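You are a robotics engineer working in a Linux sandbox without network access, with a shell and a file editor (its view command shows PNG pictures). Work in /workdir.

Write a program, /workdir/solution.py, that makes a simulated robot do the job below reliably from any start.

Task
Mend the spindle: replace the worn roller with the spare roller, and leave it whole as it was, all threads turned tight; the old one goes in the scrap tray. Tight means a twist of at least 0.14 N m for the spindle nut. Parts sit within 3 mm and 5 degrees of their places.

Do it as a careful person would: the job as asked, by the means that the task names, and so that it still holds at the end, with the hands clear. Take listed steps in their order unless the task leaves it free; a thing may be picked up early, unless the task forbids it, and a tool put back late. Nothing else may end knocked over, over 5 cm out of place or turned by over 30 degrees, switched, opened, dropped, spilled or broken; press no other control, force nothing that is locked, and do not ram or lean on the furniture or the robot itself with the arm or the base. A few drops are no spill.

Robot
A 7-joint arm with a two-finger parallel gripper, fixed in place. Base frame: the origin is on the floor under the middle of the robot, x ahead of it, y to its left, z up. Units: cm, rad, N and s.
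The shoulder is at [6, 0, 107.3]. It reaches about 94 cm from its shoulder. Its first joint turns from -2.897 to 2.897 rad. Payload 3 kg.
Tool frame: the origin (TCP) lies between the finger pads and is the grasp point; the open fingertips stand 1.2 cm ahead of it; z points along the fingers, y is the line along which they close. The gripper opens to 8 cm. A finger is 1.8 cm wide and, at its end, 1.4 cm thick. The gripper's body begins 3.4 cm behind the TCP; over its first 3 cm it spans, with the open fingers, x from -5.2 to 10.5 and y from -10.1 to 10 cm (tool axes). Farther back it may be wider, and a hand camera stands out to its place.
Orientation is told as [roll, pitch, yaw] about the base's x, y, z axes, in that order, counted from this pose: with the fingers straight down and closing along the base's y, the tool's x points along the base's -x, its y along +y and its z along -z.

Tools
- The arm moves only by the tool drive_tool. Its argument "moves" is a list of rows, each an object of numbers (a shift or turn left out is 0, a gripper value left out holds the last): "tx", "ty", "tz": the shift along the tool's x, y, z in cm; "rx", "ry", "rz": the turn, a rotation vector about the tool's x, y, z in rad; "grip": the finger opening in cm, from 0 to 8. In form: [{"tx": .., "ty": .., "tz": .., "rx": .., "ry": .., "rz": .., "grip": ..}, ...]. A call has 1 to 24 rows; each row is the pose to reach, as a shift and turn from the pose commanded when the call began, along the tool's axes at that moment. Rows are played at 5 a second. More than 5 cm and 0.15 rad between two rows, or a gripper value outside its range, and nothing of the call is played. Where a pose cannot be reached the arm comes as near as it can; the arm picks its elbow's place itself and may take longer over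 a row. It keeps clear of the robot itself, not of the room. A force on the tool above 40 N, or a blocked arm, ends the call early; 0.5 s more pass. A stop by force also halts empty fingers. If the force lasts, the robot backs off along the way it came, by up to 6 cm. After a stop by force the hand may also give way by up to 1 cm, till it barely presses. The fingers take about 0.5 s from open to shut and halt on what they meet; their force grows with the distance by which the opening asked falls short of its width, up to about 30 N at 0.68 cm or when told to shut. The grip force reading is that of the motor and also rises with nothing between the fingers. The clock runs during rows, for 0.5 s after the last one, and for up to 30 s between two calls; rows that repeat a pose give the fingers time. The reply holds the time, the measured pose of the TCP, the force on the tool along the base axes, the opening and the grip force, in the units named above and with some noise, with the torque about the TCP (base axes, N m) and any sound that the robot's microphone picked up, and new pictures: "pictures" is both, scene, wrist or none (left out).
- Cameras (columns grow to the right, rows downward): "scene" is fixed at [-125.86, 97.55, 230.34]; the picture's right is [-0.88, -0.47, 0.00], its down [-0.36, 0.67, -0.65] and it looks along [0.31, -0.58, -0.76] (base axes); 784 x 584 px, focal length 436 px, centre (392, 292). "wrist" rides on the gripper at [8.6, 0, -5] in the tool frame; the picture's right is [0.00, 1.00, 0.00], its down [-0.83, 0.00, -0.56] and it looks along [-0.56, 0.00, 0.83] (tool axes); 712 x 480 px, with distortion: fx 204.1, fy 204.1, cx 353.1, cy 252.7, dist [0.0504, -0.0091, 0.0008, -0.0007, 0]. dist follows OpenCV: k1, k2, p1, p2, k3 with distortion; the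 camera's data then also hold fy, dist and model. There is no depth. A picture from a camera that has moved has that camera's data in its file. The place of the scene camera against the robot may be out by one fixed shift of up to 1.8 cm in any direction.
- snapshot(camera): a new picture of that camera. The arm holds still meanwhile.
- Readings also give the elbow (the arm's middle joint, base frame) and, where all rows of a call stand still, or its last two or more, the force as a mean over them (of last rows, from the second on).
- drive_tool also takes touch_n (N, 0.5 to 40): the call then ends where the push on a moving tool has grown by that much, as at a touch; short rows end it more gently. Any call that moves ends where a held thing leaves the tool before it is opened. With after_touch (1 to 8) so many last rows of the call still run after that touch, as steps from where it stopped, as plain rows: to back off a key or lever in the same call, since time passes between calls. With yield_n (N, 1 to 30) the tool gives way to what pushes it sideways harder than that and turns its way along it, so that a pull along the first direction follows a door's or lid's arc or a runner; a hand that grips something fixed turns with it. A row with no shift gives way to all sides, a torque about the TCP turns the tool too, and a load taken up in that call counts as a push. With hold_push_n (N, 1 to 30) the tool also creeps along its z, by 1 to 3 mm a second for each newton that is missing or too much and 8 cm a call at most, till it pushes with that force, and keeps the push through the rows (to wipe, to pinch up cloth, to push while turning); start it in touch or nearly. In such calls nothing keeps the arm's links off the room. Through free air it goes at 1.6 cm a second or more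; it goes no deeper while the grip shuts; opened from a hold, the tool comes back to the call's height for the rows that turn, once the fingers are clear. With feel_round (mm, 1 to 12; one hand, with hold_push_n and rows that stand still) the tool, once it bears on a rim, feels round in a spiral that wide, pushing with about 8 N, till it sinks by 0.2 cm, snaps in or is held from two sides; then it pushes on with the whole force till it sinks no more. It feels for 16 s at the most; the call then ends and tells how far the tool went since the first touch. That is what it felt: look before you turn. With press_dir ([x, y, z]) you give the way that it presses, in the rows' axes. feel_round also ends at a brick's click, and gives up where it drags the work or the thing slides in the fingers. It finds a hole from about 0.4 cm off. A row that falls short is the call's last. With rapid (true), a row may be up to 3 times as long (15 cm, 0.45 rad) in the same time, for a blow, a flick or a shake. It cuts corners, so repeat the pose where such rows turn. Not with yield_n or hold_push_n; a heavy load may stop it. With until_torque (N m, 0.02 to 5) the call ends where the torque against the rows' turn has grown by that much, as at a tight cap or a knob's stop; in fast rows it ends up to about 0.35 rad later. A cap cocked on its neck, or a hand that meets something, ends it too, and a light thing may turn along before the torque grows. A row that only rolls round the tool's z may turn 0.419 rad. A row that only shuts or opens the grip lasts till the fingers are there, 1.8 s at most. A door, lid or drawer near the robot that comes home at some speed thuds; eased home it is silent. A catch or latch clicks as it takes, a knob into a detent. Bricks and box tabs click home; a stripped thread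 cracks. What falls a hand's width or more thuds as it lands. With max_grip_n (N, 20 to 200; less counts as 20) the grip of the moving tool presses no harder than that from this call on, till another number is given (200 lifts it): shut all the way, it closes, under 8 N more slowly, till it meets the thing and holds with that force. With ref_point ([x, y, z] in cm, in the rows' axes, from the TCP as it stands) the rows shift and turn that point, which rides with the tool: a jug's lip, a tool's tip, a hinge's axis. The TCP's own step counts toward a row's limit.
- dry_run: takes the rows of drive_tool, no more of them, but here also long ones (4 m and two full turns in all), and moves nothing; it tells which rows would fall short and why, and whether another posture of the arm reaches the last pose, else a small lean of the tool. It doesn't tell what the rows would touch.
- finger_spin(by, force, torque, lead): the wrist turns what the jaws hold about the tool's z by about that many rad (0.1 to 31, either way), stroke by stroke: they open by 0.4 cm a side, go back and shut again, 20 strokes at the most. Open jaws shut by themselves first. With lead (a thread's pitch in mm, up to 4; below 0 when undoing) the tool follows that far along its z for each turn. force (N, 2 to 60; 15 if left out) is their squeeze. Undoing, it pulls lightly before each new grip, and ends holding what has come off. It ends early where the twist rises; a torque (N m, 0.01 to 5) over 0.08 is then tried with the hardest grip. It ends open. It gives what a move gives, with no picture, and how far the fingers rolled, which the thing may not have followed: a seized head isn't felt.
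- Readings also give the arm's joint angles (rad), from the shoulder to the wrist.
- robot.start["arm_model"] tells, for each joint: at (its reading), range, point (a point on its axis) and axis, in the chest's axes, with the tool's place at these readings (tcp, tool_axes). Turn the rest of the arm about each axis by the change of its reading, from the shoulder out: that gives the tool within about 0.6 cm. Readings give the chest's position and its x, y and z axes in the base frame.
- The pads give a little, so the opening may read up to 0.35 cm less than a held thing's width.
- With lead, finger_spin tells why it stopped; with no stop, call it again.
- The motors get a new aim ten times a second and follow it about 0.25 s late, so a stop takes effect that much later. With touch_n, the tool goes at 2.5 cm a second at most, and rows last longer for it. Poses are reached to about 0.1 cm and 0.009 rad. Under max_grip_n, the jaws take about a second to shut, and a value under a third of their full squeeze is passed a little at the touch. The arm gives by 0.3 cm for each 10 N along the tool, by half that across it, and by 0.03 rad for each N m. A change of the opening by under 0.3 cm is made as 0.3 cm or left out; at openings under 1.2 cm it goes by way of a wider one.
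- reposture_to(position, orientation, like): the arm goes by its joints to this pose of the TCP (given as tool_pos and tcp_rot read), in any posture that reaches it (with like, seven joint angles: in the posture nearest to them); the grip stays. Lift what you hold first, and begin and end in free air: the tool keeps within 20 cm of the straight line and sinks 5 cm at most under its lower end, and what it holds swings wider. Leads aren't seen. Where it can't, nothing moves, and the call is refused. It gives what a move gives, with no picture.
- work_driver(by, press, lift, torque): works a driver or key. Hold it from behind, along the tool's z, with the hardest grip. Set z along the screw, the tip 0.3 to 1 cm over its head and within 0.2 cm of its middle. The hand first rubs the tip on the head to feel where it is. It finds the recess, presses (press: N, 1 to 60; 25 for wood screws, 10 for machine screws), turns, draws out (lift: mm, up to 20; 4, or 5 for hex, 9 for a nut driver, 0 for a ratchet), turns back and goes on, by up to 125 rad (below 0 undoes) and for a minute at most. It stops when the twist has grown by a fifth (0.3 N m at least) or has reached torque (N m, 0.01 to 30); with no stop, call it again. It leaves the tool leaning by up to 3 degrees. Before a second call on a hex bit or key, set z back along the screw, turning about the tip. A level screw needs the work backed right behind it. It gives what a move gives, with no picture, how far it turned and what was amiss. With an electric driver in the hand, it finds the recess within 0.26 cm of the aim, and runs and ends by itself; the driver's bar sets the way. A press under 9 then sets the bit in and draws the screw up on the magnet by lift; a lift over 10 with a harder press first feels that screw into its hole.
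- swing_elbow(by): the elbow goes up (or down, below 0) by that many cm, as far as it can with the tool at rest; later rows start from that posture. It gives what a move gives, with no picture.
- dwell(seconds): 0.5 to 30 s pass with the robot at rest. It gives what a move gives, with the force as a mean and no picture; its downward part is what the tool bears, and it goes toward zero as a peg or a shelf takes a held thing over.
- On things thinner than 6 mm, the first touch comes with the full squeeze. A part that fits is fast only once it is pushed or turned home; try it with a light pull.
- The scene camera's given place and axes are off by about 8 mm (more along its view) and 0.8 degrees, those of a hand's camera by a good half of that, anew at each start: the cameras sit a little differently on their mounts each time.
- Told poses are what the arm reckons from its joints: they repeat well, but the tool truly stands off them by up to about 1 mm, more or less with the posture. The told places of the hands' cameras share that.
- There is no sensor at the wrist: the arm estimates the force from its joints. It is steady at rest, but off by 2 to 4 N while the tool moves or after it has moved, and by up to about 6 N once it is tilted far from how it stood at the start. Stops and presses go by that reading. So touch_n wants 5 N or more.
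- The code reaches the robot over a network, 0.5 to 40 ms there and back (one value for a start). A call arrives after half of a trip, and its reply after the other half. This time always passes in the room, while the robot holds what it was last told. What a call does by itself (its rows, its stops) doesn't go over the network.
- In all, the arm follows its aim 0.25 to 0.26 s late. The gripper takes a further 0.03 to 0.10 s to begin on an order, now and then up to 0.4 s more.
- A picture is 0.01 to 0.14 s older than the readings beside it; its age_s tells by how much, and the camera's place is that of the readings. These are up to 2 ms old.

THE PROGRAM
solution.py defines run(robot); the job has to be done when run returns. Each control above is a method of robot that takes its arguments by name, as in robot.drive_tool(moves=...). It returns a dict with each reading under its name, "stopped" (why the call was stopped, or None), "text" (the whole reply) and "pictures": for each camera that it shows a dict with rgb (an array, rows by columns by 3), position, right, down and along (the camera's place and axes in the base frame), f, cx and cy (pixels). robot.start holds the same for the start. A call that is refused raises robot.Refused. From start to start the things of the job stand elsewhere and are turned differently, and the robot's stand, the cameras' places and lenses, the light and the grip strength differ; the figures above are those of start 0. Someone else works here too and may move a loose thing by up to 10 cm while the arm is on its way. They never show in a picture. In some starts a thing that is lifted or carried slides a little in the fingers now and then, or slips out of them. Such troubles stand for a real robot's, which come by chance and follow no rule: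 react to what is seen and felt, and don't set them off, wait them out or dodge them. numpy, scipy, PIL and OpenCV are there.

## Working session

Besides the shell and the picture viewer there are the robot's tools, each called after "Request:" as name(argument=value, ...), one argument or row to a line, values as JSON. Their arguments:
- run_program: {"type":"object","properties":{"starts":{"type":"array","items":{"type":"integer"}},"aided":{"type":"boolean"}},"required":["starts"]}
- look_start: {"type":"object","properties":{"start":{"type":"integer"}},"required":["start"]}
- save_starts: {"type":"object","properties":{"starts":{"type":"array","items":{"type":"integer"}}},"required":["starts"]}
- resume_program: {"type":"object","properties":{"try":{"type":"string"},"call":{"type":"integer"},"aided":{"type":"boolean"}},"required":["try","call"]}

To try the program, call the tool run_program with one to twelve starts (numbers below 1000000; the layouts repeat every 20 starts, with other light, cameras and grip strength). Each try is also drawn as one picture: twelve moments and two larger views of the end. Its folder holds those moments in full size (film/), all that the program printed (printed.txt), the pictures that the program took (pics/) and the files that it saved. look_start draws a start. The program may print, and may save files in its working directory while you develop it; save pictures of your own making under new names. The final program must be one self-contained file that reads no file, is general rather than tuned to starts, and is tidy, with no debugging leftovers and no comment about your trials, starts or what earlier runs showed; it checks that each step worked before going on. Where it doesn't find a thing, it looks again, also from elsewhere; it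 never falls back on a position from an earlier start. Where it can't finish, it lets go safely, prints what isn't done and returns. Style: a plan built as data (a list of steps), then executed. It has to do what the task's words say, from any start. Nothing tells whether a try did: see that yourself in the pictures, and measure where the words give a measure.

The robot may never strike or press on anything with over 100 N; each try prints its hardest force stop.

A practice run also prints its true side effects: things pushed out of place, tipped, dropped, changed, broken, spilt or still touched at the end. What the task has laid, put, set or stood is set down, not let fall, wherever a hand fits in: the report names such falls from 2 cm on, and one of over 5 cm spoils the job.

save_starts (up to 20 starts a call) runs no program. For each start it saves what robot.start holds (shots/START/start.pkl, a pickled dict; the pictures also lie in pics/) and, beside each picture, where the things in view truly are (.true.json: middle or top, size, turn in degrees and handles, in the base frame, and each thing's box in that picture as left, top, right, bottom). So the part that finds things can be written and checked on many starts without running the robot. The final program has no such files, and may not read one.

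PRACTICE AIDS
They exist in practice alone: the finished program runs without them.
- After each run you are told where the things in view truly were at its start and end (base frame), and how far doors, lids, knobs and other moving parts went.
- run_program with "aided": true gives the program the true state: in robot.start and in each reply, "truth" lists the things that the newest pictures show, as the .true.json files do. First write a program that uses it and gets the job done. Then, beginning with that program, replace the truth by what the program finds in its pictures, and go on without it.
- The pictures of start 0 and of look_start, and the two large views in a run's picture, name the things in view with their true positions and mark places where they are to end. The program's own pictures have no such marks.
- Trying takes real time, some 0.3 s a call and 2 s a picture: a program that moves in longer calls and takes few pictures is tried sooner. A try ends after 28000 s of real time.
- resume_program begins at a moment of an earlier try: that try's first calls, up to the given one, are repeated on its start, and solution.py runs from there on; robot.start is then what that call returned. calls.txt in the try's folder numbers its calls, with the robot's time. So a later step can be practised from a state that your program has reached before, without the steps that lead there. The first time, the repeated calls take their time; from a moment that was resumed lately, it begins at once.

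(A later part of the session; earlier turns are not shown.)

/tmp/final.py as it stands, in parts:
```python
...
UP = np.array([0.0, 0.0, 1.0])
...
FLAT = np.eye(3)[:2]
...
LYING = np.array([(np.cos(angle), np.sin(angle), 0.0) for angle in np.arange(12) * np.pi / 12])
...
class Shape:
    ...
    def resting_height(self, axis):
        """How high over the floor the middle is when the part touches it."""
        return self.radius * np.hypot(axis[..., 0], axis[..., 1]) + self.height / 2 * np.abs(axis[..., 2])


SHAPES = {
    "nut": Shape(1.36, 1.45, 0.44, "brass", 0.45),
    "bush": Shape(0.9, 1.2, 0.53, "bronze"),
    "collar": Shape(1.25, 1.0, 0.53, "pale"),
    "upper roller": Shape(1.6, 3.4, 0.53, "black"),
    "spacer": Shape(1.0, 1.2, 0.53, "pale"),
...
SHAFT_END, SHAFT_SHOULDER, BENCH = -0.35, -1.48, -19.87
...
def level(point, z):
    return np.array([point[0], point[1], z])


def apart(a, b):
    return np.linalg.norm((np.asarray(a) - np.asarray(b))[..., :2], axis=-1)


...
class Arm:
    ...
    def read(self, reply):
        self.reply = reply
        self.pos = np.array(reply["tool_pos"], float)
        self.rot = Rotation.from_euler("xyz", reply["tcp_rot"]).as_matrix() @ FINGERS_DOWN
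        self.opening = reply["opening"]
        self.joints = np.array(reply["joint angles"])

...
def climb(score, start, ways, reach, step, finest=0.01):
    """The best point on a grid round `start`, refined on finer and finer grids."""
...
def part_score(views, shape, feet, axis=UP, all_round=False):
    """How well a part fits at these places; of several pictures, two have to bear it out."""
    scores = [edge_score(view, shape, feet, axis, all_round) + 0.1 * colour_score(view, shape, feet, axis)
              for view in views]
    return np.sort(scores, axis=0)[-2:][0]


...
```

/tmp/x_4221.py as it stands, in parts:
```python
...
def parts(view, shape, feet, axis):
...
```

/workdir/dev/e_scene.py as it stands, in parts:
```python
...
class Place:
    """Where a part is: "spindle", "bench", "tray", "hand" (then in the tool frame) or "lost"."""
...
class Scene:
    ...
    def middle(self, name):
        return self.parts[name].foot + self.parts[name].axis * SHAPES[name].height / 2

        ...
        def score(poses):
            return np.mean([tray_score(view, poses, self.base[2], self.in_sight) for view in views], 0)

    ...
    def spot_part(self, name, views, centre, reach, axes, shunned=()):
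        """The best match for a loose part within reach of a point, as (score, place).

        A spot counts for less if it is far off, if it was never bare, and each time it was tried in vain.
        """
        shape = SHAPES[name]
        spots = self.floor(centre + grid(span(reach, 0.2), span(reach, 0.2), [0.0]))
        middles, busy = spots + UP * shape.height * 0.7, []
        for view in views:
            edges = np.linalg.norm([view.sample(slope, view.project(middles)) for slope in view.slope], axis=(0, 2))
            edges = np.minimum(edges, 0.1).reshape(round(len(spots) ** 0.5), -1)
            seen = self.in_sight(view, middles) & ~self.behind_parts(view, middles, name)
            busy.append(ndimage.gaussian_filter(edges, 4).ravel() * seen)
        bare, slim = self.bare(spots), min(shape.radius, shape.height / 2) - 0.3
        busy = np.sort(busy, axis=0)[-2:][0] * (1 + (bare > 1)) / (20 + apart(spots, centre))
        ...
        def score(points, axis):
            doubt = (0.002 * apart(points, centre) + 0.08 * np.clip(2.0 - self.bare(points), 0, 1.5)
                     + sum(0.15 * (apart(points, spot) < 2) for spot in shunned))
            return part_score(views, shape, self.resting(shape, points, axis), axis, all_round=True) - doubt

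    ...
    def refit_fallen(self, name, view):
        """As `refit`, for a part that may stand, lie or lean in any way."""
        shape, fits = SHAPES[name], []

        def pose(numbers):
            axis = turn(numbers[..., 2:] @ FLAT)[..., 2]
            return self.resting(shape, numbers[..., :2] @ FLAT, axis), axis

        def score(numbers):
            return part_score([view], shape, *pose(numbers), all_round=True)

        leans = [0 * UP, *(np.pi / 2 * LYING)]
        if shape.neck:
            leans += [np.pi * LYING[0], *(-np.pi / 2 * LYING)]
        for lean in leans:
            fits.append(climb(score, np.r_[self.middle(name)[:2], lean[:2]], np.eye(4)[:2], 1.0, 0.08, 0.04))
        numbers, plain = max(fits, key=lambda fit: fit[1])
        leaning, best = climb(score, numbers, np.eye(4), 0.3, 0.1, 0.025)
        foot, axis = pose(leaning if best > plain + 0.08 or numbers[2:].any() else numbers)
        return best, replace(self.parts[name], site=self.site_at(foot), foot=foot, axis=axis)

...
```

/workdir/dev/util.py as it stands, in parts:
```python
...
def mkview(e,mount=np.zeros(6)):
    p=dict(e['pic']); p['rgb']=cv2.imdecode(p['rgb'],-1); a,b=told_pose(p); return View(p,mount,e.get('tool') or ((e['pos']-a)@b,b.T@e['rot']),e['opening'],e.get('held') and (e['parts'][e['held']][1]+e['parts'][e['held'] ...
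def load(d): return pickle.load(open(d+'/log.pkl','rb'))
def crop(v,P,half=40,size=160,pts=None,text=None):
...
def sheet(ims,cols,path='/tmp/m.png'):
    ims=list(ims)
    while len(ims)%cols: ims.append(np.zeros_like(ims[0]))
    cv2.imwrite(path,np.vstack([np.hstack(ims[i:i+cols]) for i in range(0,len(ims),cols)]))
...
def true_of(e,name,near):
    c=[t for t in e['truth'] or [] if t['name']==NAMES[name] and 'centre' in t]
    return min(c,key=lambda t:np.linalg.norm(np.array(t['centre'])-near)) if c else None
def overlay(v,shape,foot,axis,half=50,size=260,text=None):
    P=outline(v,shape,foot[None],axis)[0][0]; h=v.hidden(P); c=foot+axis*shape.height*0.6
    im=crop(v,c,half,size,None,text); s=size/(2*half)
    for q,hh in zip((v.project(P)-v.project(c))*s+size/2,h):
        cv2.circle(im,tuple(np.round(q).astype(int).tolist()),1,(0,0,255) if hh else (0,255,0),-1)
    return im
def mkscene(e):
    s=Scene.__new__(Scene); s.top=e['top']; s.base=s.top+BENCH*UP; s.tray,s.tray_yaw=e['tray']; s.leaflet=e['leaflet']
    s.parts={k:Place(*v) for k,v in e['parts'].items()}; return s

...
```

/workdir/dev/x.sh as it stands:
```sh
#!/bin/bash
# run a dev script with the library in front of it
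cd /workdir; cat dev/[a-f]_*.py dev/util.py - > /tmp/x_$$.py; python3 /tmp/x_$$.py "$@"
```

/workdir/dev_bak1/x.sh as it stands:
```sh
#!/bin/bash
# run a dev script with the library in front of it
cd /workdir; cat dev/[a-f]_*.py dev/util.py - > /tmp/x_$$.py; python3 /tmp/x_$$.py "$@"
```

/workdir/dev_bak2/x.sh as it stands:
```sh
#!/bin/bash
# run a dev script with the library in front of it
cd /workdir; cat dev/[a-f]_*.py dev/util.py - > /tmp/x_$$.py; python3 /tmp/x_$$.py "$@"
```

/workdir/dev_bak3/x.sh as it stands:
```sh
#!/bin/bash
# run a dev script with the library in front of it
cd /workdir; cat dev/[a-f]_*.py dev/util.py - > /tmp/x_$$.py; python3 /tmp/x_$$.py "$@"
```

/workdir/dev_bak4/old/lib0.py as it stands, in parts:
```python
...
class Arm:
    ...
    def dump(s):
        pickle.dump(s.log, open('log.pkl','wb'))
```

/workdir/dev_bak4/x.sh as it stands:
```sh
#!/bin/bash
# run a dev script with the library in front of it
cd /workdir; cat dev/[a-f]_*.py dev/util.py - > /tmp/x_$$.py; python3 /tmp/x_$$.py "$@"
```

Request:
run_program(
  starts=[411,412,413,414,415,416,417,418,419,420,425,427],
)

```text
start 411: the program ran to its end; ended at 1134 s after 432 calls; force stops 0; side effects: none; picture: runs/024_start411/film.png
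truly, at the start (base frame, cm): rubber roller middle [28.4, 56.7, 79.3], turned -45.0 degrees; spare roller middle [26.7, 70.8, 75.7], turned 58.0 degrees; rubber roller middle [28.4, 56.7, 88.5], turned -45.0 degrees; steel collar middle [28.4, 56.7, 90.7], turned -45.0 degrees; bronze bush middle [28.4, 56.7, 91.8], turned -45.0 degrees; spindle nut middle [28.4, 56.7, 93.1], turned -45.0 degrees; worn roller middle [28.4, 56.7, 83.9], turned -45.0 degrees; scrap tray top [17.8, 67.3, 74.4], turned -45.0 degrees
truly, at the end (base frame, cm): rubber roller middle [28.4, 56.7, 79.3], turned -45.0 degrees; spare roller middle [28.4, 56.7, 83.9], turned 28.0 degrees; rubber roller middle [28.5, 56.7, 88.5], turned -45.0 degrees; steel collar middle [28.4, 56.7, 90.7], turned -24.0 degrees; bronze bush middle [28.4, 56.7, 91.8], turned -57.0 degrees; spindle nut middle [28.4, 56.7, 93.1], turned -157.0 degrees; worn roller middle [17.8, 67.3, 76.1], turned -33.0 degrees; scrap tray top [17.8, 67.3, 74.4], turned -45.0 degrees; scrap tray middle [17.8, 67.3, 75.5], turned -45.0 degrees
truly, parts that move: brown mailer left inner wall turns from 90 (shut) to 0 (open) degrees: 0 at the start, 0 to 0 on the way, 0 at the end; brown mailer left wall top turns from 90 (shut) to 0 (open) degrees: 0 at the start, 0 to 0 on the way, 0 at the end; brown mailer left outer wall turns from 90 (shut) to 0 (open) degrees: -0 at the start, -0 to -0 on the way, -0 at the end; brown mailer left back ear turns from 90 (shut) to 0 (open) degrees: 0 at the start, 0 to 0 on the way, 0 at the end; brown mailer left lid wing turns from 90 (shut) to 0 (open) degrees: 0 at the start, 0 to 0 on the way, 0 at the end
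The spindle is mended.

start 412: the program ran to its end; ended at 935 s after 374 calls; force stops 0; side effects: none; picture: runs/024_start412/film.png
truly, at the start (base frame, cm): rubber roller middle [70.2, 0.0, 79.3], turned -90.0 degrees; spare roller middle [60.7, -14.9, 75.7], turned -131.0 degrees; rubber roller middle [70.2, 0.0, 88.5], turned -90.0 degrees; steel collar middle [70.2, 0.0, 90.7], turned -90.0 degrees; bronze bush middle [70.2, 0.0, 91.8], turned -90.0 degrees; spindle nut middle [70.2, 0.0, 93.1], turned -90.0 degrees; worn roller middle [70.2, 0.0, 83.9], turned -90.0 degrees; scrap tray top [75.8, -10.0, 74.4], turned 33.0 degrees
truly, at the end (base frame, cm): rubber roller middle [70.2, 0.0, 79.3], turned -90.0 degrees; spare roller middle [70.2, 0.0, 83.9], turned -133.0 degrees; rubber roller middle [70.2, 0.0, 88.5], turned -90.0 degrees; steel collar middle [70.2, 0.0, 90.7], turned -96.0 degrees; spindle nut middle [70.2, 0.0, 93.1], turned -74.0 degrees; worn roller middle [75.9, -10.2, 76.1], turned 79.0 degrees; scrap tray top [75.8, -10.0, 74.4], turned 33.0 degrees; scrap tray middle [75.8, -10.0, 75.5], turned 33.0 degrees; leaflet middle [104.0, -19.3, 87.3], turned -81.0 degrees
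truly, parts that move: brown mailer left inner wall turns from 90 (shut) to 0 (open) degrees: 0 at the start, 0 to 0 on the way, 0 at the end; brown mailer left wall top turns from 90 (shut) to 0 (open) degrees: 0 at the start, 0 to 0 on the way, 0 at the end; brown mailer left outer wall turns from 90 (shut) to 0 (open) degrees: -0 at the start, -0 to -0 on the way, -0 at the end; brown mailer left front ear turns from 90 (shut) to 0 (open) degrees: -0 at the start, -0 to -0 on the way, -0 at the end; brown mailer left back ear turns from 90 (shut) to 0 (open) degrees: 0 at the start, 0 to 0 on the way, 0 at the end
The spindle is mended.

start 413: the program ran to its end; ended at 885 s after 338 calls; force stops 0; side effects: none; picture: runs/024_start413/film.png
truly, at the start (base frame, cm): rubber roller middle [60.2, 50.0, 79.3], turned -90.0 degrees; spare roller middle [50.4, 36.0, 75.7], turned 131.0 degrees; nylon spacer middle [60.2, 50.0, 86.2], turned -90.0 degrees; rubber roller middle [60.2, 50.0, 88.5], turned -90.0 degrees; steel collar middle [60.2, 50.0, 90.7], turned -90.0 degrees; bronze bush middle [60.2, 50.0, 91.8], turned -90.0 degrees; spindle nut middle [60.2, 50.0, 93.1], turned -90.0 degrees; worn roller middle [60.2, 50.0, 83.9], turned -90.0 degrees; scrap tray top [60.2, 65.0, 74.4], turned -90.0 degrees
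truly, at the end (base frame, cm): rubber roller middle [60.2, 50.0, 79.3], turned -90.0 degrees; spare roller middle [60.2, 50.0, 83.9], turned 135.0 degrees; nylon spacer middle [60.2, 50.0, 86.2], turned -87.0 degrees; rubber roller middle [60.2, 50.1, 88.5], turned -90.0 degrees; steel collar middle [60.2, 50.1, 90.7], turned -90.0 degrees; bronze bush middle [60.1, 50.0, 91.8], turned -85.0 degrees; spindle nut middle [60.2, 50.0, 93.1], turned -96.0 degrees; worn roller middle [59.8, 65.1, 76.1], turned -60.0 degrees; scrap tray top [60.2, 65.1, 74.4], turned -90.0 degrees; scrap tray middle [60.2, 65.1, 75.5], turned -90.0 degrees
truly, parts that move: brown mailer left inner wall turns from 90 (shut) to 0 (open) degrees: 0 at the start, 0 to 0 on the way, 0 at the end; brown mailer left wall top turns from 90 (shut) to 0 (open) degrees: 0 at the start, 0 to 0 on the way, 0 at the end; brown mailer left outer wall turns from 90 (shut) to 0 (open) degrees: -0 at the start, -0 to -0 on the way, -0 at the end
The spindle is mended.

start 414: the program ran to its end; ended at 966 s after 376 calls; force stops 0; side effects: none; picture: runs/024_start414/film.png
truly, at the start (base frame, cm): rubber roller middle [53.2, 46.1, 79.3], turned -45.0 degrees; spare roller middle [37.4, 41.0, 75.7], turned -55.0 degrees; rubber roller middle [53.2, 46.1, 88.5], turned -45.0 degrees; steel collar middle [53.2, 46.1, 90.7], turned -45.0 degrees; bronze bush middle [53.2, 46.1, 91.8], turned -45.0 degrees; spindle nut middle [53.2, 46.1, 93.1], turned -45.0 degrees; worn roller middle [53.2, 46.1, 83.9], turned -45.0 degrees; scrap tray top [42.6, 56.7, 74.4], turned -45.0 degrees
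truly, at the end (base frame, cm): rubber roller middle [53.2, 46.1, 79.3], turned -45.0 degrees; spare roller middle [53.2, 46.1, 83.9], turned 111.0 degrees; rubber roller middle [53.2, 46.1, 88.5], turned -45.0 degrees; steel collar middle [53.2, 46.1, 90.7], turned -49.0 degrees; bronze bush middle [53.2, 46.1, 91.8], turned -39.0 degrees; spindle nut middle [53.2, 46.1, 93.1], turned -33.0 degrees; worn roller middle [42.5, 56.7, 76.1], turned -21.0 degrees; scrap tray top [42.6, 56.8, 74.4], turned -45.0 degrees; scrap tray middle [42.6, 56.8, 75.5], turned -45.0 degrees; leaflet middle [71.5, 57.9, 87.3], turned -47.0 degrees
truly, parts that move: brown mailer left inner wall turns from 90 (shut) to 0 (open) degrees: 0 at the start, 0 to 0 on the way, 0 at the end; brown mailer left wall top turns from 90 (shut) to 0 (open) degrees: 0 at the start, 0 to 0 on the way, 0 at the end; brown mailer left outer wall turns from 90 (shut) to 0 (open) degrees: -0 at the start, -0 to -0 on the way, -0 at the end; brown mailer left front ear turns from 90 (shut) to 0 (open) degrees: -0 at the start, -0 to -0 on the way, -0 at the end; brown mailer left back ear turns from 90 (shut) to 0 (open) degrees: 0 at the start, 0 to 0 on the way, 0 at the end
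The spindle is mended.

start 415: the program ran to its end; ended at 909 s after 337 calls; force stops 0; side effects: none; picture: runs/024_start415/film.png
truly, at the start (base frame, cm): rubber roller middle [75.2, -5.0, 79.3], turned -90.0 degrees; spare roller middle [76.6, -27.7, 75.7], turned -154.0 degrees; nylon spacer middle [75.2, -5.0, 86.2], turned -90.0 degrees; rubber roller middle [75.2, -5.0, 88.5], turned -90.0 degrees; steel collar middle [75.2, -5.0, 90.7], turned -90.0 degrees; bronze bush middle [75.2, -5.0, 91.8], turned -90.0 degrees; spindle nut middle [75.2, -5.0, 93.1], turned -90.0 degrees; worn roller middle [75.2, -5.0, 83.9], turned -90.0 degrees; scrap tray top [75.2, 10.0, 74.4], turned -90.0 degrees
truly, at the end (base frame, cm): rubber roller middle [75.2, -5.0, 79.3], turned -90.0 degrees; spare roller middle [75.2, -5.0, 83.9], turned -154.0 degrees; rubber roller middle [75.2, -5.0, 88.5], turned -89.0 degrees; steel collar middle [75.2, -5.0, 90.7], turned -90.0 degrees; bronze bush middle [75.2, -5.0, 91.8], turned -88.0 degrees; spindle nut middle [75.2, -5.0, 93.1], turned -94.0 degrees; worn roller middle [75.0, 10.2, 76.1], turned -66.0 degrees; scrap tray top [75.3, 10.0, 74.4], turned -90.0 degrees; scrap tray middle [75.3, 10.0, 75.5], turned -90.0 degrees
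truly, parts that move: brown mailer left inner wall turns from 90 (shut) to 0 (open) degrees: 0 at the start, 0 to 0 on the way, 0 at the end; brown mailer left outer wall turns from 90 (shut) to 0 (open) degrees: -0 at the start, -0 to -0 on the way, -0 at the end; brown mailer left front ear turns from 90 (shut) to 0 (open) degrees: -0 at the start, -0 to -0 on the way, -0 at the end; brown mailer left wall top turns from 90 (shut) to 0 (open) degrees: 0 at the start, 0 to 0 on the way, 0 at the end; brown mailer left back ear turns from 90 (shut) to 0 (open) degrees: 0 at the start, 0 to 0 on the way, 0 at the end; brown mailer left lid wing turns from 90 (shut) to 0 (open) degrees: 0 at the start, 0 to 0 on the way, 0 at the end
The spindle is mended.

start 416: the program ran to its end; ended at 977 s after 346 calls; force stops 0; side effects: none; picture: runs/024_start416/film.png
truly, at the start (base frame, cm): rubber roller middle [53.2, 60.2, 79.3], turned -45.0 degrees; nylon spacer middle [53.2, 60.2, 81.6], turned -45.0 degrees; spare roller middle [55.9, 42.3, 75.7], turned -66.0 degrees; nylon spacer middle [53.2, 60.2, 86.2], turned -45.0 degrees; rubber roller middle [53.2, 60.2, 88.5], turned -45.0 degrees; steel collar middle [53.2, 60.2, 90.7], turned -45.0 degrees; worn roller middle [53.2, 60.2, 83.9], turned -45.0 degrees; scrap tray top [42.6, 70.9, 74.4], turned -45.0 degrees
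truly, at the end (base frame, cm): rubber roller middle [53.2, 60.2, 79.3], turned -45.0 degrees; spare roller middle [53.2, 60.3, 83.9], turned -54.0 degrees; rubber roller middle [53.2, 60.2, 88.5], turned -45.0 degrees; steel collar middle [53.1, 60.2, 90.7], turned -44.0 degrees; bronze bush middle [53.2, 60.2, 91.8], turned -44.0 degrees; spindle nut middle [53.2, 60.2, 93.1], turned 126.0 degrees; worn roller middle [42.5, 70.9, 76.1], turned -34.0 degrees; scrap tray top [42.6, 70.9, 74.4], turned -45.0 degrees; scrap tray middle [42.6, 70.9, 75.5], turned -45.0 degrees
truly, parts that move: brown mailer left inner wall turns from 90 (shut) to 0 (open) degrees: 0 at the start, 0 to 0 on the way, 0 at the end; brown mailer left outer wall turns from 90 (shut) to 0 (open) degrees: -0 at the start, -0 to -0 on the way, -0 at the end; brown mailer left back ear turns from 90 (shut) to 0 (open) degrees: 0 at the start, 0 to 0 on the way, 0 at the end; brown mailer left front ear turns from 90 (shut) to 0 (open) degrees: -0 at the start, -0 to -0 on the way, -0 at the end; brown mailer left wall top turns from 90 (shut) to 0 (open) degrees: 0 at the start, 0 to 0 on the way, 0 at the end
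The spindle is mended.

start 417: the program ran to its end; ended at 921 s after 341 calls; force stops 0; side effects: none; picture: runs/024_start417/film.png
truly, at the start (base frame, cm): rubber roller middle [28.4, 70.9, 79.3], turned -45.0 degrees; nylon spacer middle [28.4, 70.9, 81.6], turned -45.0 degrees; spare roller middle [25.5, 53.8, 75.7], turned -122.0 degrees; nylon spacer middle [28.4, 70.9, 86.2], turned -45.0 degrees; rubber roller middle [28.4, 70.9, 88.5], turned -45.0 degrees; steel collar middle [28.4, 70.9, 90.7], turned -45.0 degrees; bronze bush middle [28.4, 70.9, 91.8], turned -45.0 degrees; spindle nut middle [28.4, 70.9, 93.1], turned -45.0 degrees; worn roller middle [28.4, 70.9, 83.9], turned -45.0 degrees; scrap tray top [17.8, 81.5, 74.4], turned -45.0 degrees
truly, at the end (base frame, cm): rubber roller middle [28.4, 70.9, 79.3], turned -45.0 degrees; spare roller middle [28.4, 70.9, 83.9], turned -120.0 degrees; rubber roller middle [28.5, 70.9, 88.5], turned -45.0 degrees; steel collar middle [28.5, 70.9, 90.7], turned -45.0 degrees; bronze bush middle [28.4, 70.8, 91.8], turned -58.0 degrees; spindle nut middle [28.4, 70.9, 93.1], turned -69.0 degrees; worn roller middle [17.5, 81.3, 76.1], turned -26.0 degrees; scrap tray top [17.8, 81.5, 74.4], turned -45.0 degrees; scrap tray middle [17.8, 81.5, 75.5], turned -45.0 degrees
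truly, parts that move: brown mailer left inner wall turns from 90 (shut) to 0 (open) degrees: 0 at the start, 0 to 0 on the way, 0 at the end; brown mailer left wall top turns from 90 (shut) to 0 (open) degrees: 0 at the start, 0 to 0 on the way, 0 at the end; brown mailer left outer wall turns from 90 (shut) to 0 (open) degrees: -0 at the start, -0 to -0 on the way, -0 at the end; brown mailer left back ear turns from 90 (shut) to 0 (open) degrees: 0 at the start, 0 to 0 on the way, 0 at the end; brown mailer left front ear turns from 90 (shut) to 0 (open) degrees: -0 at the start, -0 to -0 on the way, -0 at the end; brown mailer left lid wing turns from 90 (shut) to 0 (open) degrees: 0 at the start, 0 to 0 on the way, 0 at the end
The spindle is mended.

start 418: the program ran to its end; ended at 885 s after 334 calls; force stops 0; side effects: none; picture: runs/024_start418/film.png
truly, at the start (base frame, cm): rubber roller middle [25.0, 65.2, 79.3], turned 0.0 degrees; spare roller middle [34.7, 66.5, 75.7], turned 11.0 degrees; rubber roller middle [25.0, 65.2, 88.5], turned 0.0 degrees; steel collar middle [25.0, 65.2, 90.7], turned 0.0 degrees; bronze bush middle [25.0, 65.2, 91.8], turned 0.0 degrees; spindle nut middle [25.0, 65.2, 93.1], turned 0.0 degrees; worn roller middle [25.0, 65.2, 83.9], turned 0.0 degrees; scrap tray top [29.3, 53.3, 74.4], turned 79.0 degrees
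truly, at the end (base frame, cm): rubber roller middle [25.0, 65.2, 79.3], turned 0.0 degrees; spare roller middle [25.0, 65.2, 83.9], turned -148.0 degrees; rubber roller middle [25.0, 65.2, 88.5], turned -1.0 degrees; steel collar middle [25.0, 65.2, 90.7], turned 1.0 degrees; bronze bush middle [25.0, 65.2, 91.8], turned -1.0 degrees; spindle nut middle [25.0, 65.2, 93.1], turned -2.0 degrees; worn roller middle [28.9, 53.2, 76.1], turned 4.0 degrees; scrap tray top [29.3, 53.3, 74.4], turned 79.0 degrees; scrap tray middle [29.3, 53.3, 75.5], turned 79.0 degrees
truly, parts that move: brown mailer left inner wall turns from 90 (shut) to 0 (open) degrees: 0 at the start, 0 to 0 on the way, 0 at the end; brown mailer left wall top turns from 90 (shut) to 0 (open) degrees: 0 at the start, 0 to 0 on the way, 0 at the end
The spindle is mended.

start 419: the program ran to its end; ended at 930 s after 348 calls; force stops 0; side effects: none; picture: runs/024_start419/film.png
truly, at the start (base frame, cm): rubber roller middle [49.6, 49.6, 79.3], turned -45.0 degrees; nylon spacer middle [49.6, 49.6, 81.6], turned -45.0 degrees; spare roller middle [61.1, 35.7, 75.7], turned -34.0 degrees; nylon spacer middle [49.6, 49.6, 86.2], turned -45.0 degrees; rubber roller middle [49.6, 49.6, 88.5], turned -45.0 degrees; steel collar middle [49.6, 49.6, 90.7], turned -45.0 degrees; bronze bush middle [49.6, 49.6, 91.8], turned -45.0 degrees; spindle nut middle [49.6, 49.6, 93.1], turned -45.0 degrees; worn roller middle [49.6, 49.6, 83.9], turned -45.0 degrees; scrap tray top [39.0, 60.2, 74.4], turned -45.0 degrees
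truly, at the end (base frame, cm): rubber roller middle [49.6, 49.6, 79.3], turned -44.0 degrees; spare roller middle [49.6, 49.7, 83.9], turned -29.0 degrees; rubber roller middle [49.6, 49.6, 88.5], turned -45.0 degrees; steel collar middle [49.6, 49.6, 90.7], turned -47.0 degrees; bronze bush middle [49.6, 49.7, 91.8], turned -44.0 degrees; spindle nut middle [49.6, 49.6, 93.1], turned -33.0 degrees; worn roller middle [38.9, 60.2, 76.1], turned -31.0 degrees; scrap tray top [39.1, 60.3, 74.4], turned -45.0 degrees; scrap tray middle [39.1, 60.3, 75.5], turned -45.0 degrees
truly, parts that move: brown mailer left inner wall turns from 90 (shut) to 0 (open) degrees: 0 at the start, 0 to 0 on the way, 0 at the end; brown mailer left outer wall turns from 90 (shut) to 0 (open) degrees: -0 at the start, -0 to -0 on the way, -0 at the end; brown mailer left front ear turns from 90 (shut) to 0 (open) degrees: -0 at the start, -0 to -0 on the way, -0 at the end; brown mailer left back ear turns from 90 (shut) to 0 (open) degrees: 0 at the start, 0 to 0 on the way, 0 at the end; brown mailer left wall top turns from 90 (shut) to 0 (open) degrees: 0 at the start, 0 to 0 on the way, 0 at the end
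The spindle is mended.

start 420: the program ran to its end; ended at 1060 s after 391 calls; force stops 0; side effects: none; picture: runs/024_start420/film.png
truly, at the start (base frame, cm): rubber roller middle [42.6, 35.5, 79.3], turned -45.0 degrees; spare roller middle [51.5, 26.6, 75.7], turned -125.0 degrees; rubber roller middle [42.6, 35.5, 88.5], turned -45.0 degrees; steel collar middle [42.6, 35.5, 90.7], turned -45.0 degrees; bronze bush middle [42.6, 35.5, 91.8], turned -45.0 degrees; spindle nut middle [42.6, 35.5, 93.1], turned -45.0 degrees; worn roller middle [42.6, 35.5, 83.9], turned -45.0 degrees; scrap tray top [32.0, 46.1, 74.4], turned -45.0 degrees; scrap tray middle [32.0, 46.1, 75.5], turned -45.0 degrees
truly, at the end (base frame, cm): rubber roller middle [42.6, 35.5, 79.3], turned -45.0 degrees; spare roller middle [42.6, 35.5, 83.9], turned 118.0 degrees; rubber roller middle [42.5, 35.5, 88.5], turned -32.0 degrees; steel collar middle [42.6, 35.5, 90.7], turned -50.0 degrees; bronze bush middle [42.5, 35.5, 91.8], turned -38.0 degrees; spindle nut middle [42.6, 35.5, 93.1], turned 119.0 degrees; worn roller middle [31.7, 45.8, 76.1], turned -29.0 degrees; scrap tray top [31.9, 46.2, 74.4], turned -45.0 degrees; scrap tray middle [31.9, 46.2, 75.5], turned -45.0 degrees
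truly, parts that move: brown mailer left inner wall turns from 90 (shut) to 0 (open) degrees: 0 at the start, 0 to 0 on the way, 0 at the end; brown mailer left wall top turns from 90 (shut) to 0 (open) degrees: 0 at the start, 0 to 0 on the way, 0 at the end; brown mailer left outer wall turns from 90 (shut) to 0 (open) degrees: -0 at the start, -0 to -0 on the way, -0 at the end; brown mailer left back ear turns from 90 (shut) to 0 (open) degrees: 0 at the start, 0 to 0 on the way, 0 at the end; brown mailer left front ear turns from 90 (shut) to 0 (open) degrees: -0 at the start, -0 to -0 on the way, -0 at the end; brown mailer left lid wing turns from 90 (shut) to 0 (open) degrees: 0 at the start, 0 to 0 on the way, 0 at the end
The spindle is mended.

start 425: the program ran to its end; ended at 933 s after 347 calls; force stops 0; side effects: none; picture: runs/024_start425/film.png
truly, at the start (base frame, cm): rubber roller middle [35.5, 63.8, 79.3], turned -45.0 degrees; spare roller middle [46.4, 53.9, 75.7], turned -108.0 degrees; rubber roller middle [35.5, 63.8, 88.5], turned -45.0 degrees; steel collar middle [35.5, 63.8, 90.7], turned -45.0 degrees; bronze bush middle [35.5, 63.8, 91.8], turned -45.0 degrees; spindle nut middle [35.5, 63.8, 93.1], turned -45.0 degrees; worn roller middle [35.5, 63.8, 83.9], turned -45.0 degrees; scrap tray top [24.9, 74.4, 74.4], turned -45.0 degrees
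truly, at the end (base frame, cm): rubber roller middle [35.5, 63.8, 79.3], turned -45.0 degrees; spare roller middle [35.5, 63.8, 83.9], turned 86.0 degrees; rubber roller middle [35.5, 63.8, 88.5], turned -42.0 degrees; steel collar middle [35.5, 63.8, 90.7], turned -44.0 degrees; bronze bush middle [35.5, 63.8, 91.8], turned -46.0 degrees; spindle nut middle [35.5, 63.8, 93.1], turned -42.0 degrees; worn roller middle [24.6, 74.3, 76.1], turned -34.0 degrees; scrap tray top [24.9, 74.5, 74.4], turned -45.0 degrees; scrap tray middle [24.9, 74.5, 75.5], turned -45.0 degrees
truly, parts that move: brown mailer left inner wall turns from 90 (shut) to 0 (open) degrees: 0 at the start, 0 to 0 on the way, 0 at the end; brown mailer left outer wall turns from 90 (shut) to 0 (open) degrees: -0 at the start, -0 to -0 on the way, -0 at the end; brown mailer left front ear turns from 90 (shut) to 0 (open) degrees: -0 at the start, -0 to -0 on the way, -0 at the end; brown mailer left back ear turns from 90 (shut) to 0 (open) degrees: 0 at the start, 0 to 0 on the way, 0 at the end; brown mailer left wall top turns from 90 (shut) to 0 (open) degrees: 0 at the start, 0 to 0 on the way, 0 at the end
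The spindle is mended.

start 427: the program ran to its end; ended at 968 s after 333 calls; force stops 0; side effects: none; picture: runs/024_start427/film.png
truly, at the start (base frame, cm): rubber roller middle [53.2, -60.3, 79.3], turned -135.0 degrees; nylon spacer middle [53.2, -60.3, 81.6], turned -135.0 degrees; spare roller middle [45.8, -55.4, 75.7], turned -160.0 degrees; nylon spacer middle [53.2, -60.3, 86.2], turned -135.0 degrees; rubber roller middle [53.2, -60.3, 88.5], turned -135.0 degrees; steel collar middle [53.2, -60.3, 90.7], turned -135.0 degrees; bronze bush middle [53.2, -60.3, 91.8], turned -135.0 degrees; spindle nut middle [53.2, -60.3, 93.1], turned -135.0 degrees; worn roller middle [53.2, -60.3, 83.9], turned -135.0 degrees; scrap tray top [63.8, -49.7, 74.4], turned -135.0 degrees
truly, at the end (base frame, cm): rubber roller middle [53.2, -60.3, 79.3], turned -135.0 degrees; spare roller middle [53.2, -60.3, 83.9], turned -164.0 degrees; rubber roller middle [53.1, -60.2, 88.5], turned -136.0 degrees; steel collar middle [53.2, -60.2, 90.7], turned -136.0 degrees; bronze bush middle [53.2, -60.2, 91.8], turned -135.0 degrees; spindle nut middle [53.2, -60.3, 93.1], turned 53.0 degrees; worn roller middle [63.6, -49.5, 76.1], turned -112.0 degrees; scrap tray top [63.8, -49.7, 74.4], turned -135.0 degrees; scrap tray middle [63.8, -49.7, 75.5], turned -135.0 degrees
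truly, parts that move: brown mailer left inner wall turns from 90 (shut) to 0 (open) degrees: 0 at the start, 0 to 0 on the way, 0 at the end; brown mailer left outer wall turns from 90 (shut) to 0 (open) degrees: -0 at the start, -0 to -0 on the way, -0 at the end; brown mailer left front ear turns from 90 (shut) to 0 (open) degrees: -0 at the start, -0 to -0 on the way, -0 at the end; brown mailer left back ear turns from 90 (shut) to 0 (open) degrees: 0 at the start, 0 to 0 on the way, 0 at the end; brown mailer left wall top turns from 90 (shut) to 0 (open) degrees: 0 at the start, 0 to 0 on the way, 0 at the end; brown mailer left lid wing turns from 90 (shut) to 0 (open) degrees: 0 at the start, 0 to 0 on the way, 0 at the end
The spindle is mended.
```

```bash
cd /workdir; cat > dev/ev.sh <<'EOF'
#!/bin/bash
cd /workdir; for d in runs/$1_*; do echo "== $d pecks $(grep -c peck $d/notes.txt) spins $(grep -c ' spin ' $d/notes.txt)"; grep "TROUBLE\|SLIP\|search\|missing\|EVENT\|pinch\|close " $d/notes.txt | grep -v "EVENT finger_spin it has come off\|EVENT finger_spin the twist at the wrist rose\|held thing left" | grep -v "close .* 0\.[4-8].* \[0.00 0.00 1.00\]" | cut -c1-150; done
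EOF
chmod +x dev/ev.sh; dev/ev.sh 024
```

```text
== runs/024_start411 pecks 7 spins 6
c103 p23 t370 SLIP collar [21.08 47.65 89.57]
c113 p26 t380 search collar 0.655 [21.04 47.65 74.01] [0.00 0.00 1.00]
c318 p59 t775 SLIP nut [37.53 49.19 81.73]
c328 p62 t784 search nut 0.649 [37.67 54.94 74.01] [0.00 0.00 1.00]
c333 p64 t809 close nut 0.412 [0.21 -0.04 1.45] [0.00 0.00 -1.00]
c339 p64 t816 SLIP nut [37.58 54.92 81.46]
c347 p67 t824 search nut 0.639 [39.91 59.36 74.01] [0.00 0.00 1.00]
c352 p69 t847 close nut 0.448 [0.02 -0.06 1.45] [0.00 0.00 -1.00]
c366 p71 t876 close nut 0.432 [-1.01 -0.72 1.41] [0.99 0.12 -0.04]
c372 p73 t889 close nut 0.608 [0.02 0.08 -0.04] [0.99 0.13 -0.01]
== runs/024_start412 pecks 9 spins 6
c206 p37 t535 close spacer 0.164 [-0.90 -0.20 0.00] [0.00 0.00 1.00]
c213 p40 t542 search spacer 0.703 [56.04 3.53 73.93] [0.00 0.00 1.00]
c306 p50 t693 pinch collar 2.410
== runs/024_start413 pecks 7 spins 6
== runs/024_start414 pecks 7 spins 6
c181 p34 t487 SLIP spare roller [37.21 41.02 83.13]
c189 p37 t494 search spare roller 0.456 [38.25 42.42 75.56] [0.26 0.97 0.00]
c194 p39 t518 close spare roller 0.664 [-0.24 0.16 0.03] [0.37 0.93 -0.01]
c210 p41 t561 close spare roller 0.750 [-1.60 0.40 0.16] [0.10 -0.02 0.99]
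== runs/024_start415 pecks 7 spins 6
== runs/024_start416 pecks 7 spins 6
== runs/024_start417 pecks 7 spins 6
== runs/024_start418 pecks 7 spins 6
== runs/024_start419 pecks 8 spins 6
c144 p28 t454 SLIP spacer [45.02 33.00 93.94]
c154 p31 t463 search spacer 0.790 [44.84 33.90 73.99] [0.00 0.00 1.00]
== runs/024_start420 pecks 8 spins 6
c131 p23 t456 SLIP upper roller [29.11 29.44 93.20]
c141 p26 t472 search upper roller 0.717 [29.05 29.34 74.00] [0.00 0.00 1.00]
c323 p51 t808 SLIP nut [52.28 27.68 96.70]
c331 p54 t815 search nut 0.685 [49.38 19.52 74.00] [0.00 0.00 1.00]
== runs/024_start425 pecks 8 spins 6
== runs/024_start427 pecks 7 spins 6
```

```bash
cd /workdir; sed -n '/SLIP nut/,$p' runs/024_start411/notes.txt | grep -v "tray\|choose" | cut -c1-170; dev/x.sh <<'EOF'
ims=[]
L=load('runs/024_start411')['log']
for i,e in enumerate(L):
    if e['tag']=='confirm' and e['parts']['nut'][0]=='bench' and i>55:
        m=e['parts']['nut'][1]
        v=mkview(e,e['mount'])
        ims.append(crop(v,m+0.7*UP,55,220,None,f"p{i}"))
e=L[-1]; ims.append(crop(mkview(e,e['mount']),e['top'],55,220,None,'end'))
L=load('runs/024_start412')['log']
e=[x for x in L if x['tag']=='found_on_spindle'][-1]; ims.append(crop(mkview(e,e['mount']),e['top']-2*UP,55,220,None,'412 bush'))
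sheet(ims,5)
EOF
```

```text
c318 p59 t775 SLIP nut [37.53 49.19 81.73]
c328 p62 t784 search nut 0.649 [37.67 54.94 74.01] [0.00 0.00 1.00]
c333 p64 t809 close nut 0.412 [0.21 -0.04 1.45] [0.00 0.00 -1.00]
c338 p64 t814 closed 2.720 2.670 32.900 [1.40 -2.40 -0.50] [0.85 0.85 0.13 1.63 0.37 0.93 -2.35]
c339 p64 t816 EVENT drive_tool stopped in row 5: the held thing left the tool; the commanded pose is now the measured one [37.58 54.92 81.46] []
c339 p64 t816 SLIP nut [37.58 54.92 81.46]
c347 p67 t824 search nut 0.639 [39.91 59.36 74.01] [0.00 0.00 1.00]
c352 p69 t847 close nut 0.448 [0.02 -0.06 1.45] [0.00 0.00 -1.00]
c358 p69 t853 closed 2.720 2.690 33.300 [-1.60 -2.40 1.80] [0.84 1.01 0.18 1.32 0.23 1.09 -2.33]
c363 p70 t873 set down nut [-0.03 0.01 -0.07] [2.00 -4.80 1.20]
c366 p71 t876 close nut 0.432 [-1.01 -0.72 1.41] [0.99 0.12 -0.04]
c372 p73 t889 close nut 0.608 [0.02 0.08 -0.04] [0.99 0.13 -0.01]
c376 p73 t895 closed 2.720 2.640 32.400 [0.80 -2.10 1.70] [1.23 0.49 -0.02 2.39 0.04 0.26 -2.11]
c381 p74 t914 set down nut [-0.02 0.01 -0.20] [3.90 -1.70 -0.60]
c384 p75 t916 close nut 0.662 [-0.60 -0.68 0.00] [0.00 0.00 1.00]
c390 p77 t931 close nut 0.629 [-0.04 0.04 0.00] [0.00 0.00 1.00]
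c396 p77 t937 closed 2.720 2.660 32.900 [0.20 -2.50 -0.40] [1.26 0.50 -0.04 2.39 0.07 0.26 -2.13]
c400 p77 t948 peck nut [0.04 -0.44 0.00] True -0.420 [-0.20 -2.00 0.70] -0.077
c406 p77 t954 peck nut [0.01 0.11 0.00] True -0.630 [0.20 -2.10 1.50] -0.070
c408 p77 t962 first turn -0.700 [-1.00 -2.80 5.60] [0.09 0.38 0.10] [1.80 0.41 -0.65 1.96 0.32 0.88 1.86]
c409 p77 t964 pull True 0.000 [-0.60 -3.30 -0.80]
c417 p77 t1040 spin 20 20.001 -1.118 [0.05 -0.02 0.43] None
c420 p77 t1105 EVENT finger_spin the twist at the wrist rose to the torque asked for [28.45 56.69 93.96] []
c420 p77 t1105 spin 20 13.334 -1.383 [-0.05 0.06 0.08] the twist at the wrist rose to the torque asked for
c422 p77 t1118 EVENT finger_spin the twist at the wrist rose to the torque asked for [28.46 56.64 93.96] []
c422 p77 t1118 spin 20 0.017 -1.384 [-0.04 0.01 0.08] the twist at the wrist rose to the torque asked for
c428 p77 t1129 felt 93.870 [28.50 56.63 93.88]
```

View /tmp/m.png

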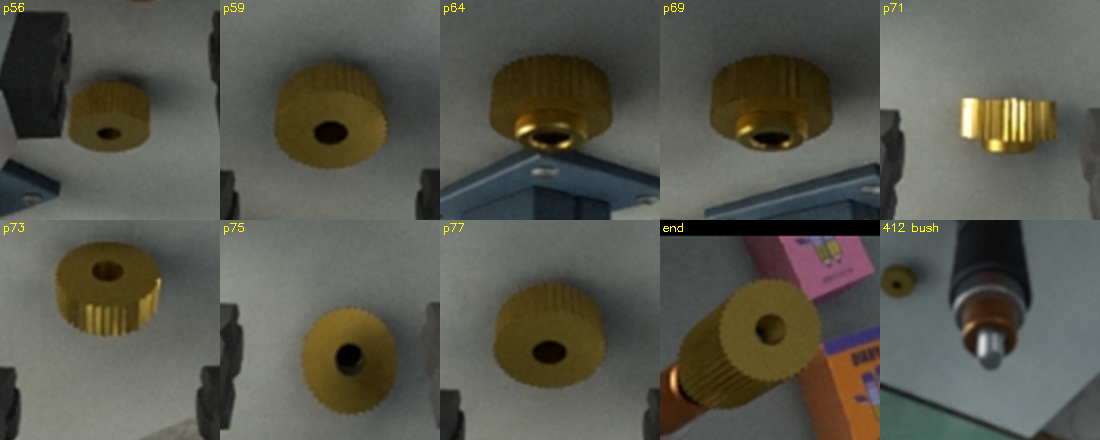

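```bash
cd /workdir; cat > dev/t3.py <<'EOF'
cases=[]
for d in sorted(glob.glob('runs/020_*')+glob.glob('runs/022_*')+['runs/024_start411']+glob.glob('runs/019_*')):
    L=load(d)['log']
    for i,e in enumerate(L):
        if e['tag']=='confirm' and e['parts']['nut'][0]=='bench' and apart(e['parts']['nut'][1],e['pos'])<3:
            m=e['parts']['nut'][1]
            if e['truth']:
                t=true_of(e,'nut',m)
                if not t or apart(t['centre'],m)>2: continue
                tilt=t.get('tilt')
            else: tilt={59:0,64:180,69:180,75:0,77:0}.get(i)
            if tilt in (0,180): cases.append((d[5:],i,tilt,e))
pickle.dump(cases,open('/tmp/nutcases.pkl','wb'))
print(len(cases),sum(c[2]==180 for c in cases))
EOF
dev/x.sh < dev/t3.py; dev/x.sh <<'EOF'
cases=pickle.load(open('/tmp/nutcases.pkl','rb')); sh=SHAPES['nut']; ims=[]; up=[]
for d,i,tilt,e in cases:
    v=mkview(e,e['mount']); m=level(e['parts']['nut'][1],e['top'][2]+BENCH)
    r=[climb(lambda f: part_score([v],sh,f,ax,True),m+(ax[2]<0)*1.45*UP,FLAT,1.0,0.08,0.04) for ax in (UP,-UP)]
    ang=np.degrees(np.arctan2(apart(v.pos,m),v.pos[2]-m[2]))
    if tilt==180:
        print(d,i,'angle %.0f up %.2f down %.2f'%(ang,r[0][1],r[1][1])); ims.append(overlay(v,sh,r[1][0],-UP,45,260,d))
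    else: up.append((ang,r[0][1],r[1][1]))
up=np.array(up)
for sel in (up[:,0]<25,up[:,0]>=25): print(sel.sum(),up[sel].min(0),up[sel].max(0),(up[sel,1]-up[sel,2]).min())
sheet(ims,5)
EOF
```

```text
67 8
020_start0 26 angle 43 up 0.45 down 0.53
020_start12 26 angle 10 up 0.58 down 0.49
020_start9 20 angle 44 up 0.43 down 0.54
020_start9 26 angle 44 up 0.44 down 0.55
022_start218 26 angle 7 up 0.59 down 0.50
022_start218 28 angle 7 up 0.55 down 0.49
024_start411 64 angle 60 up 0.34 down 0.41
024_start411 69 angle 60 up 0.29 down 0.44
5 [4.368 0.171 0.187] [12.468  0.683  0.47 ] -0.016010693161949308
54 [40.228  0.063  0.088] [62.216  0.7    0.357] -0.02501911404438731
```

View /tmp/m.png

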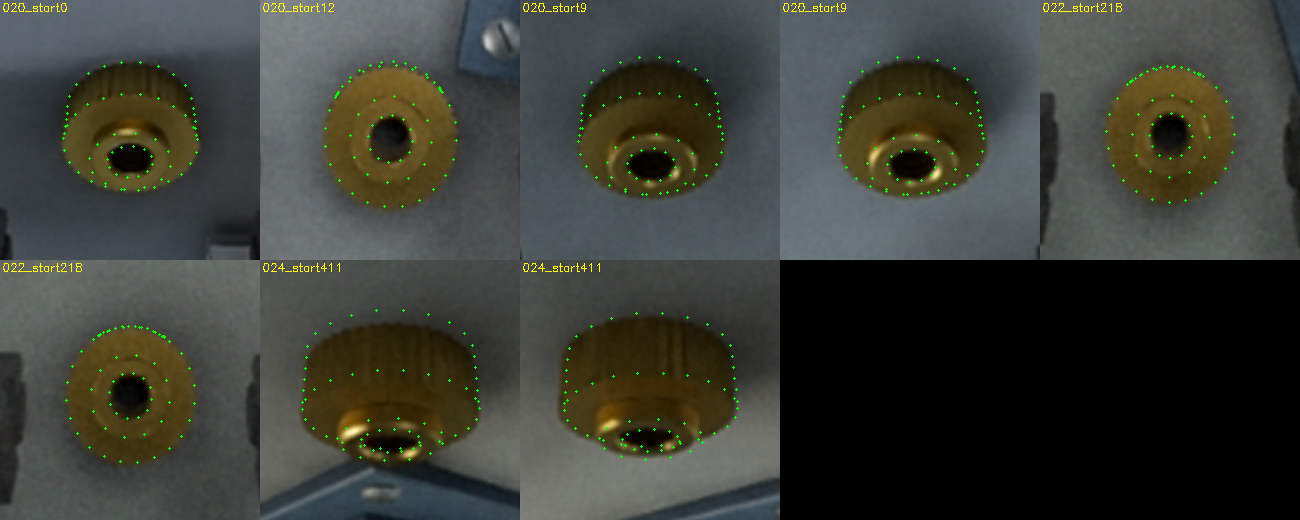

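```bash
cd /workdir; python3 - <<'EOF'
p='dev/e_scene.py'; s=open(p).read()
a='''        def score(numbers):
            return part_score([view], shape, *pose(numbers), all_round=True)
'''
b='''        def score(numbers):
            foot, axis = pose(numbers)
            faint = 0.08 * (axis[..., 2] < -0.9)  # the edges round an upturned neck are weak
            return part_score([view], shape, foot, axis, all_round=True) + faint
'''
assert a in s; open(p,'w').write(s.replace(a,b))
EOF
dev/x.sh <<'EOF'
cases=pickle.load(open('/tmp/nutcases.pkl','rb')); sh=SHAPES['nut']; out=[]
for d,i,tilt,e in cases:
    v=mkview(e,e['mount']); m=level(e['parts']['nut'][1],e['top'][2]+BENCH)
    r=[climb(lambda f: part_score([v],sh,f,ax,True),m+(ax[2]<0)*1.45*UP,FLAT,1.0,0.08,0.04) for ax in (UP,-UP)]
    ang=np.degrees(np.arctan2(apart(v.pos,m),v.pos[2]-m[2]))
    if tilt==0 and r[0][1]-r[1][1]<0.27: print(d,i,'%.0f %.2f %.2f'%(ang,r[0][1],r[1][1]))
EOF
```

```text
020_start2 27 6 0.66 0.45
020_start7 41 62 0.06 0.09
020_start9 34 12 0.17 0.19
020_start9 36 11 0.68 0.47
022_start209 15 43 0.59 0.33
022_start209 17 43 0.60 0.33
022_start209 19 43 0.60 0.34
022_start209 21 43 0.59 0.32
022_start209 23 43 0.60 0.33
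022_start212 27 4 0.61 0.42
022_start216 19 46 0.59 0.33
022_start216 26 46 0.57 0.33
024_start411 75 5 0.63 0.44
```

```bash
cd /workdir; python3 - <<'EOF'
p='dev/e_scene.py'; s=open(p).read()
b='''        def score(numbers):
            return part_score([view], shape, *pose(numbers), all_round=True)
'''
a='''        def score(numbers):
            foot, axis = pose(numbers)
            faint = 0.08 * (axis[..., 2] < -0.9)  # the edges round an upturned neck are weak
            return part_score([view], shape, foot, axis, all_round=True) + faint
'''
assert a in s; open(p,'w').write(s.replace(a,b))
EOF
dev/x.sh <<'EOF'
sh=SHAPES['nut']
for d in sorted(glob.glob('runs/020_*')+glob.glob('runs/022_*')+['runs/024_start411']+glob.glob('runs/019_*')):
    L=load(d)['log']
    for i,e in enumerate(L):
        if e['tag']=='confirm' and e['parts']['nut'][0]=='bench' and apart(e['parts']['nut'][1],e['pos'])<3.5:
            m=e['parts']['nut'][1]+0.72*e['parts']['nut'][2]
            if e['truth']:
                t=true_of(e,'nut',m)
                if not t or apart(t['centre'],m)>2: continue
                tilt=t.get('tilt')
            else: tilt={71:90,73:90}.get(i,0)
            if tilt in (0,180): continue
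            v=mkview(e,e['mount']); fl=level(m,e['top'][2]+BENCH)
            def sc(ax):
                f0=fl+sh.resting_height(ax)*UP-ax*sh.height/2
                return climb(lambda f: part_score([v],sh,f,ax,True),f0,FLAT,1.0,0.08,0.04)[1]
            print(d[5:],i,tilt,'up %.2f down %.2f lying %.2f'%(sc(UP),sc(-UP),max(sc(a) for a in [*LYING,*-LYING])))
EOF
```

```text
020_start2 25 90 up 0.33 down 0.25 lying 0.56
022_start212 19 90 up 0.26 down 0.28 lying 0.32
022_start212 25 90 up 0.28 down 0.28 lying 0.37
024_start411 71 90 up 0.23 down 0.24 lying 0.31
024_start411 73 90 up 0.36 down 0.26 lying 0.55
```

```bash
cd /workdir; python3 - <<'EOF'
p='dev/e_scene.py'; s=open(p).read()
a=s.index("        leans = [0 * UP, *(np.pi / 2 * LYING)]"); b=s.index("        numbers, plain = max(fits")
s=s[:a]+'''        leans = [0 * UP, *(np.pi / 2 * LYING)]
        if shape.neck:
            leans += [*(-np.pi / 2 * LYING), np.pi * LYING[0]]
        fits = [climb(score, np.r_[self.middle(name)[:2], lean[:2]], np.eye(4)[:2], 1.0, 0.08, 0.04)
                for lean in leans]
        if shape.neck and fits[0][1] < fits[-1][1] + 0.13:
            del fits[0]  # an upturned neck has faint edges, so upright has to win clearly
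'''+s[b:]
s=s.replace("        shape, fits = SHAPES[name], []\n","        shape = SHAPES[name]\n")
open(p,'w').write(s)
EOF
dev/x.sh <<'EOF'
cases=pickle.load(open('/tmp/nutcases.pkl','rb')); out=[]
for d,i,tilt,e in cases:
    v=mkview(e,e['mount']); s=mkscene(e); s.yaw=0.0
    s.parts['nut']=Place('bench',level(e['parts']['nut'][1],s.base[2]),UP)
    if apart(s.parts['nut'].foot,s.base)<6.3: s.base=s.base+[50,0,0]
    sc,pl=s.refit_fallen('nut',v)
    if tilt or pl.axis[2]<0.999: print(d,i,tilt,'%.2f'%sc,pl.axis)
EOF
```

```text
020_start0 26 180 0.53 [-0.     0.025 -1.   ]
020_start12 26 180 0.52 [ 0.007  0.106 -0.994]
020_start7 41 0 0.19 [-0.863  0.505 -0.034]
020_start9 20 180 0.55 [ 0.001  0.012 -1.   ]
020_start9 26 180 0.55 [-0.001 -0.022 -1.   ]
020_start9 34 0 0.27 [-0.964  0.115  0.242]
022_start218 26 180 0.50 [ 0.001  0.05  -0.999]
022_start218 28 180 0.52 [ 0.001 -0.022 -1.   ]
024_start411 64 180 0.41 [ 0.  0. -1.]
024_start411 69 180 0.45 [ 0.     0.004 -1.   ]
```

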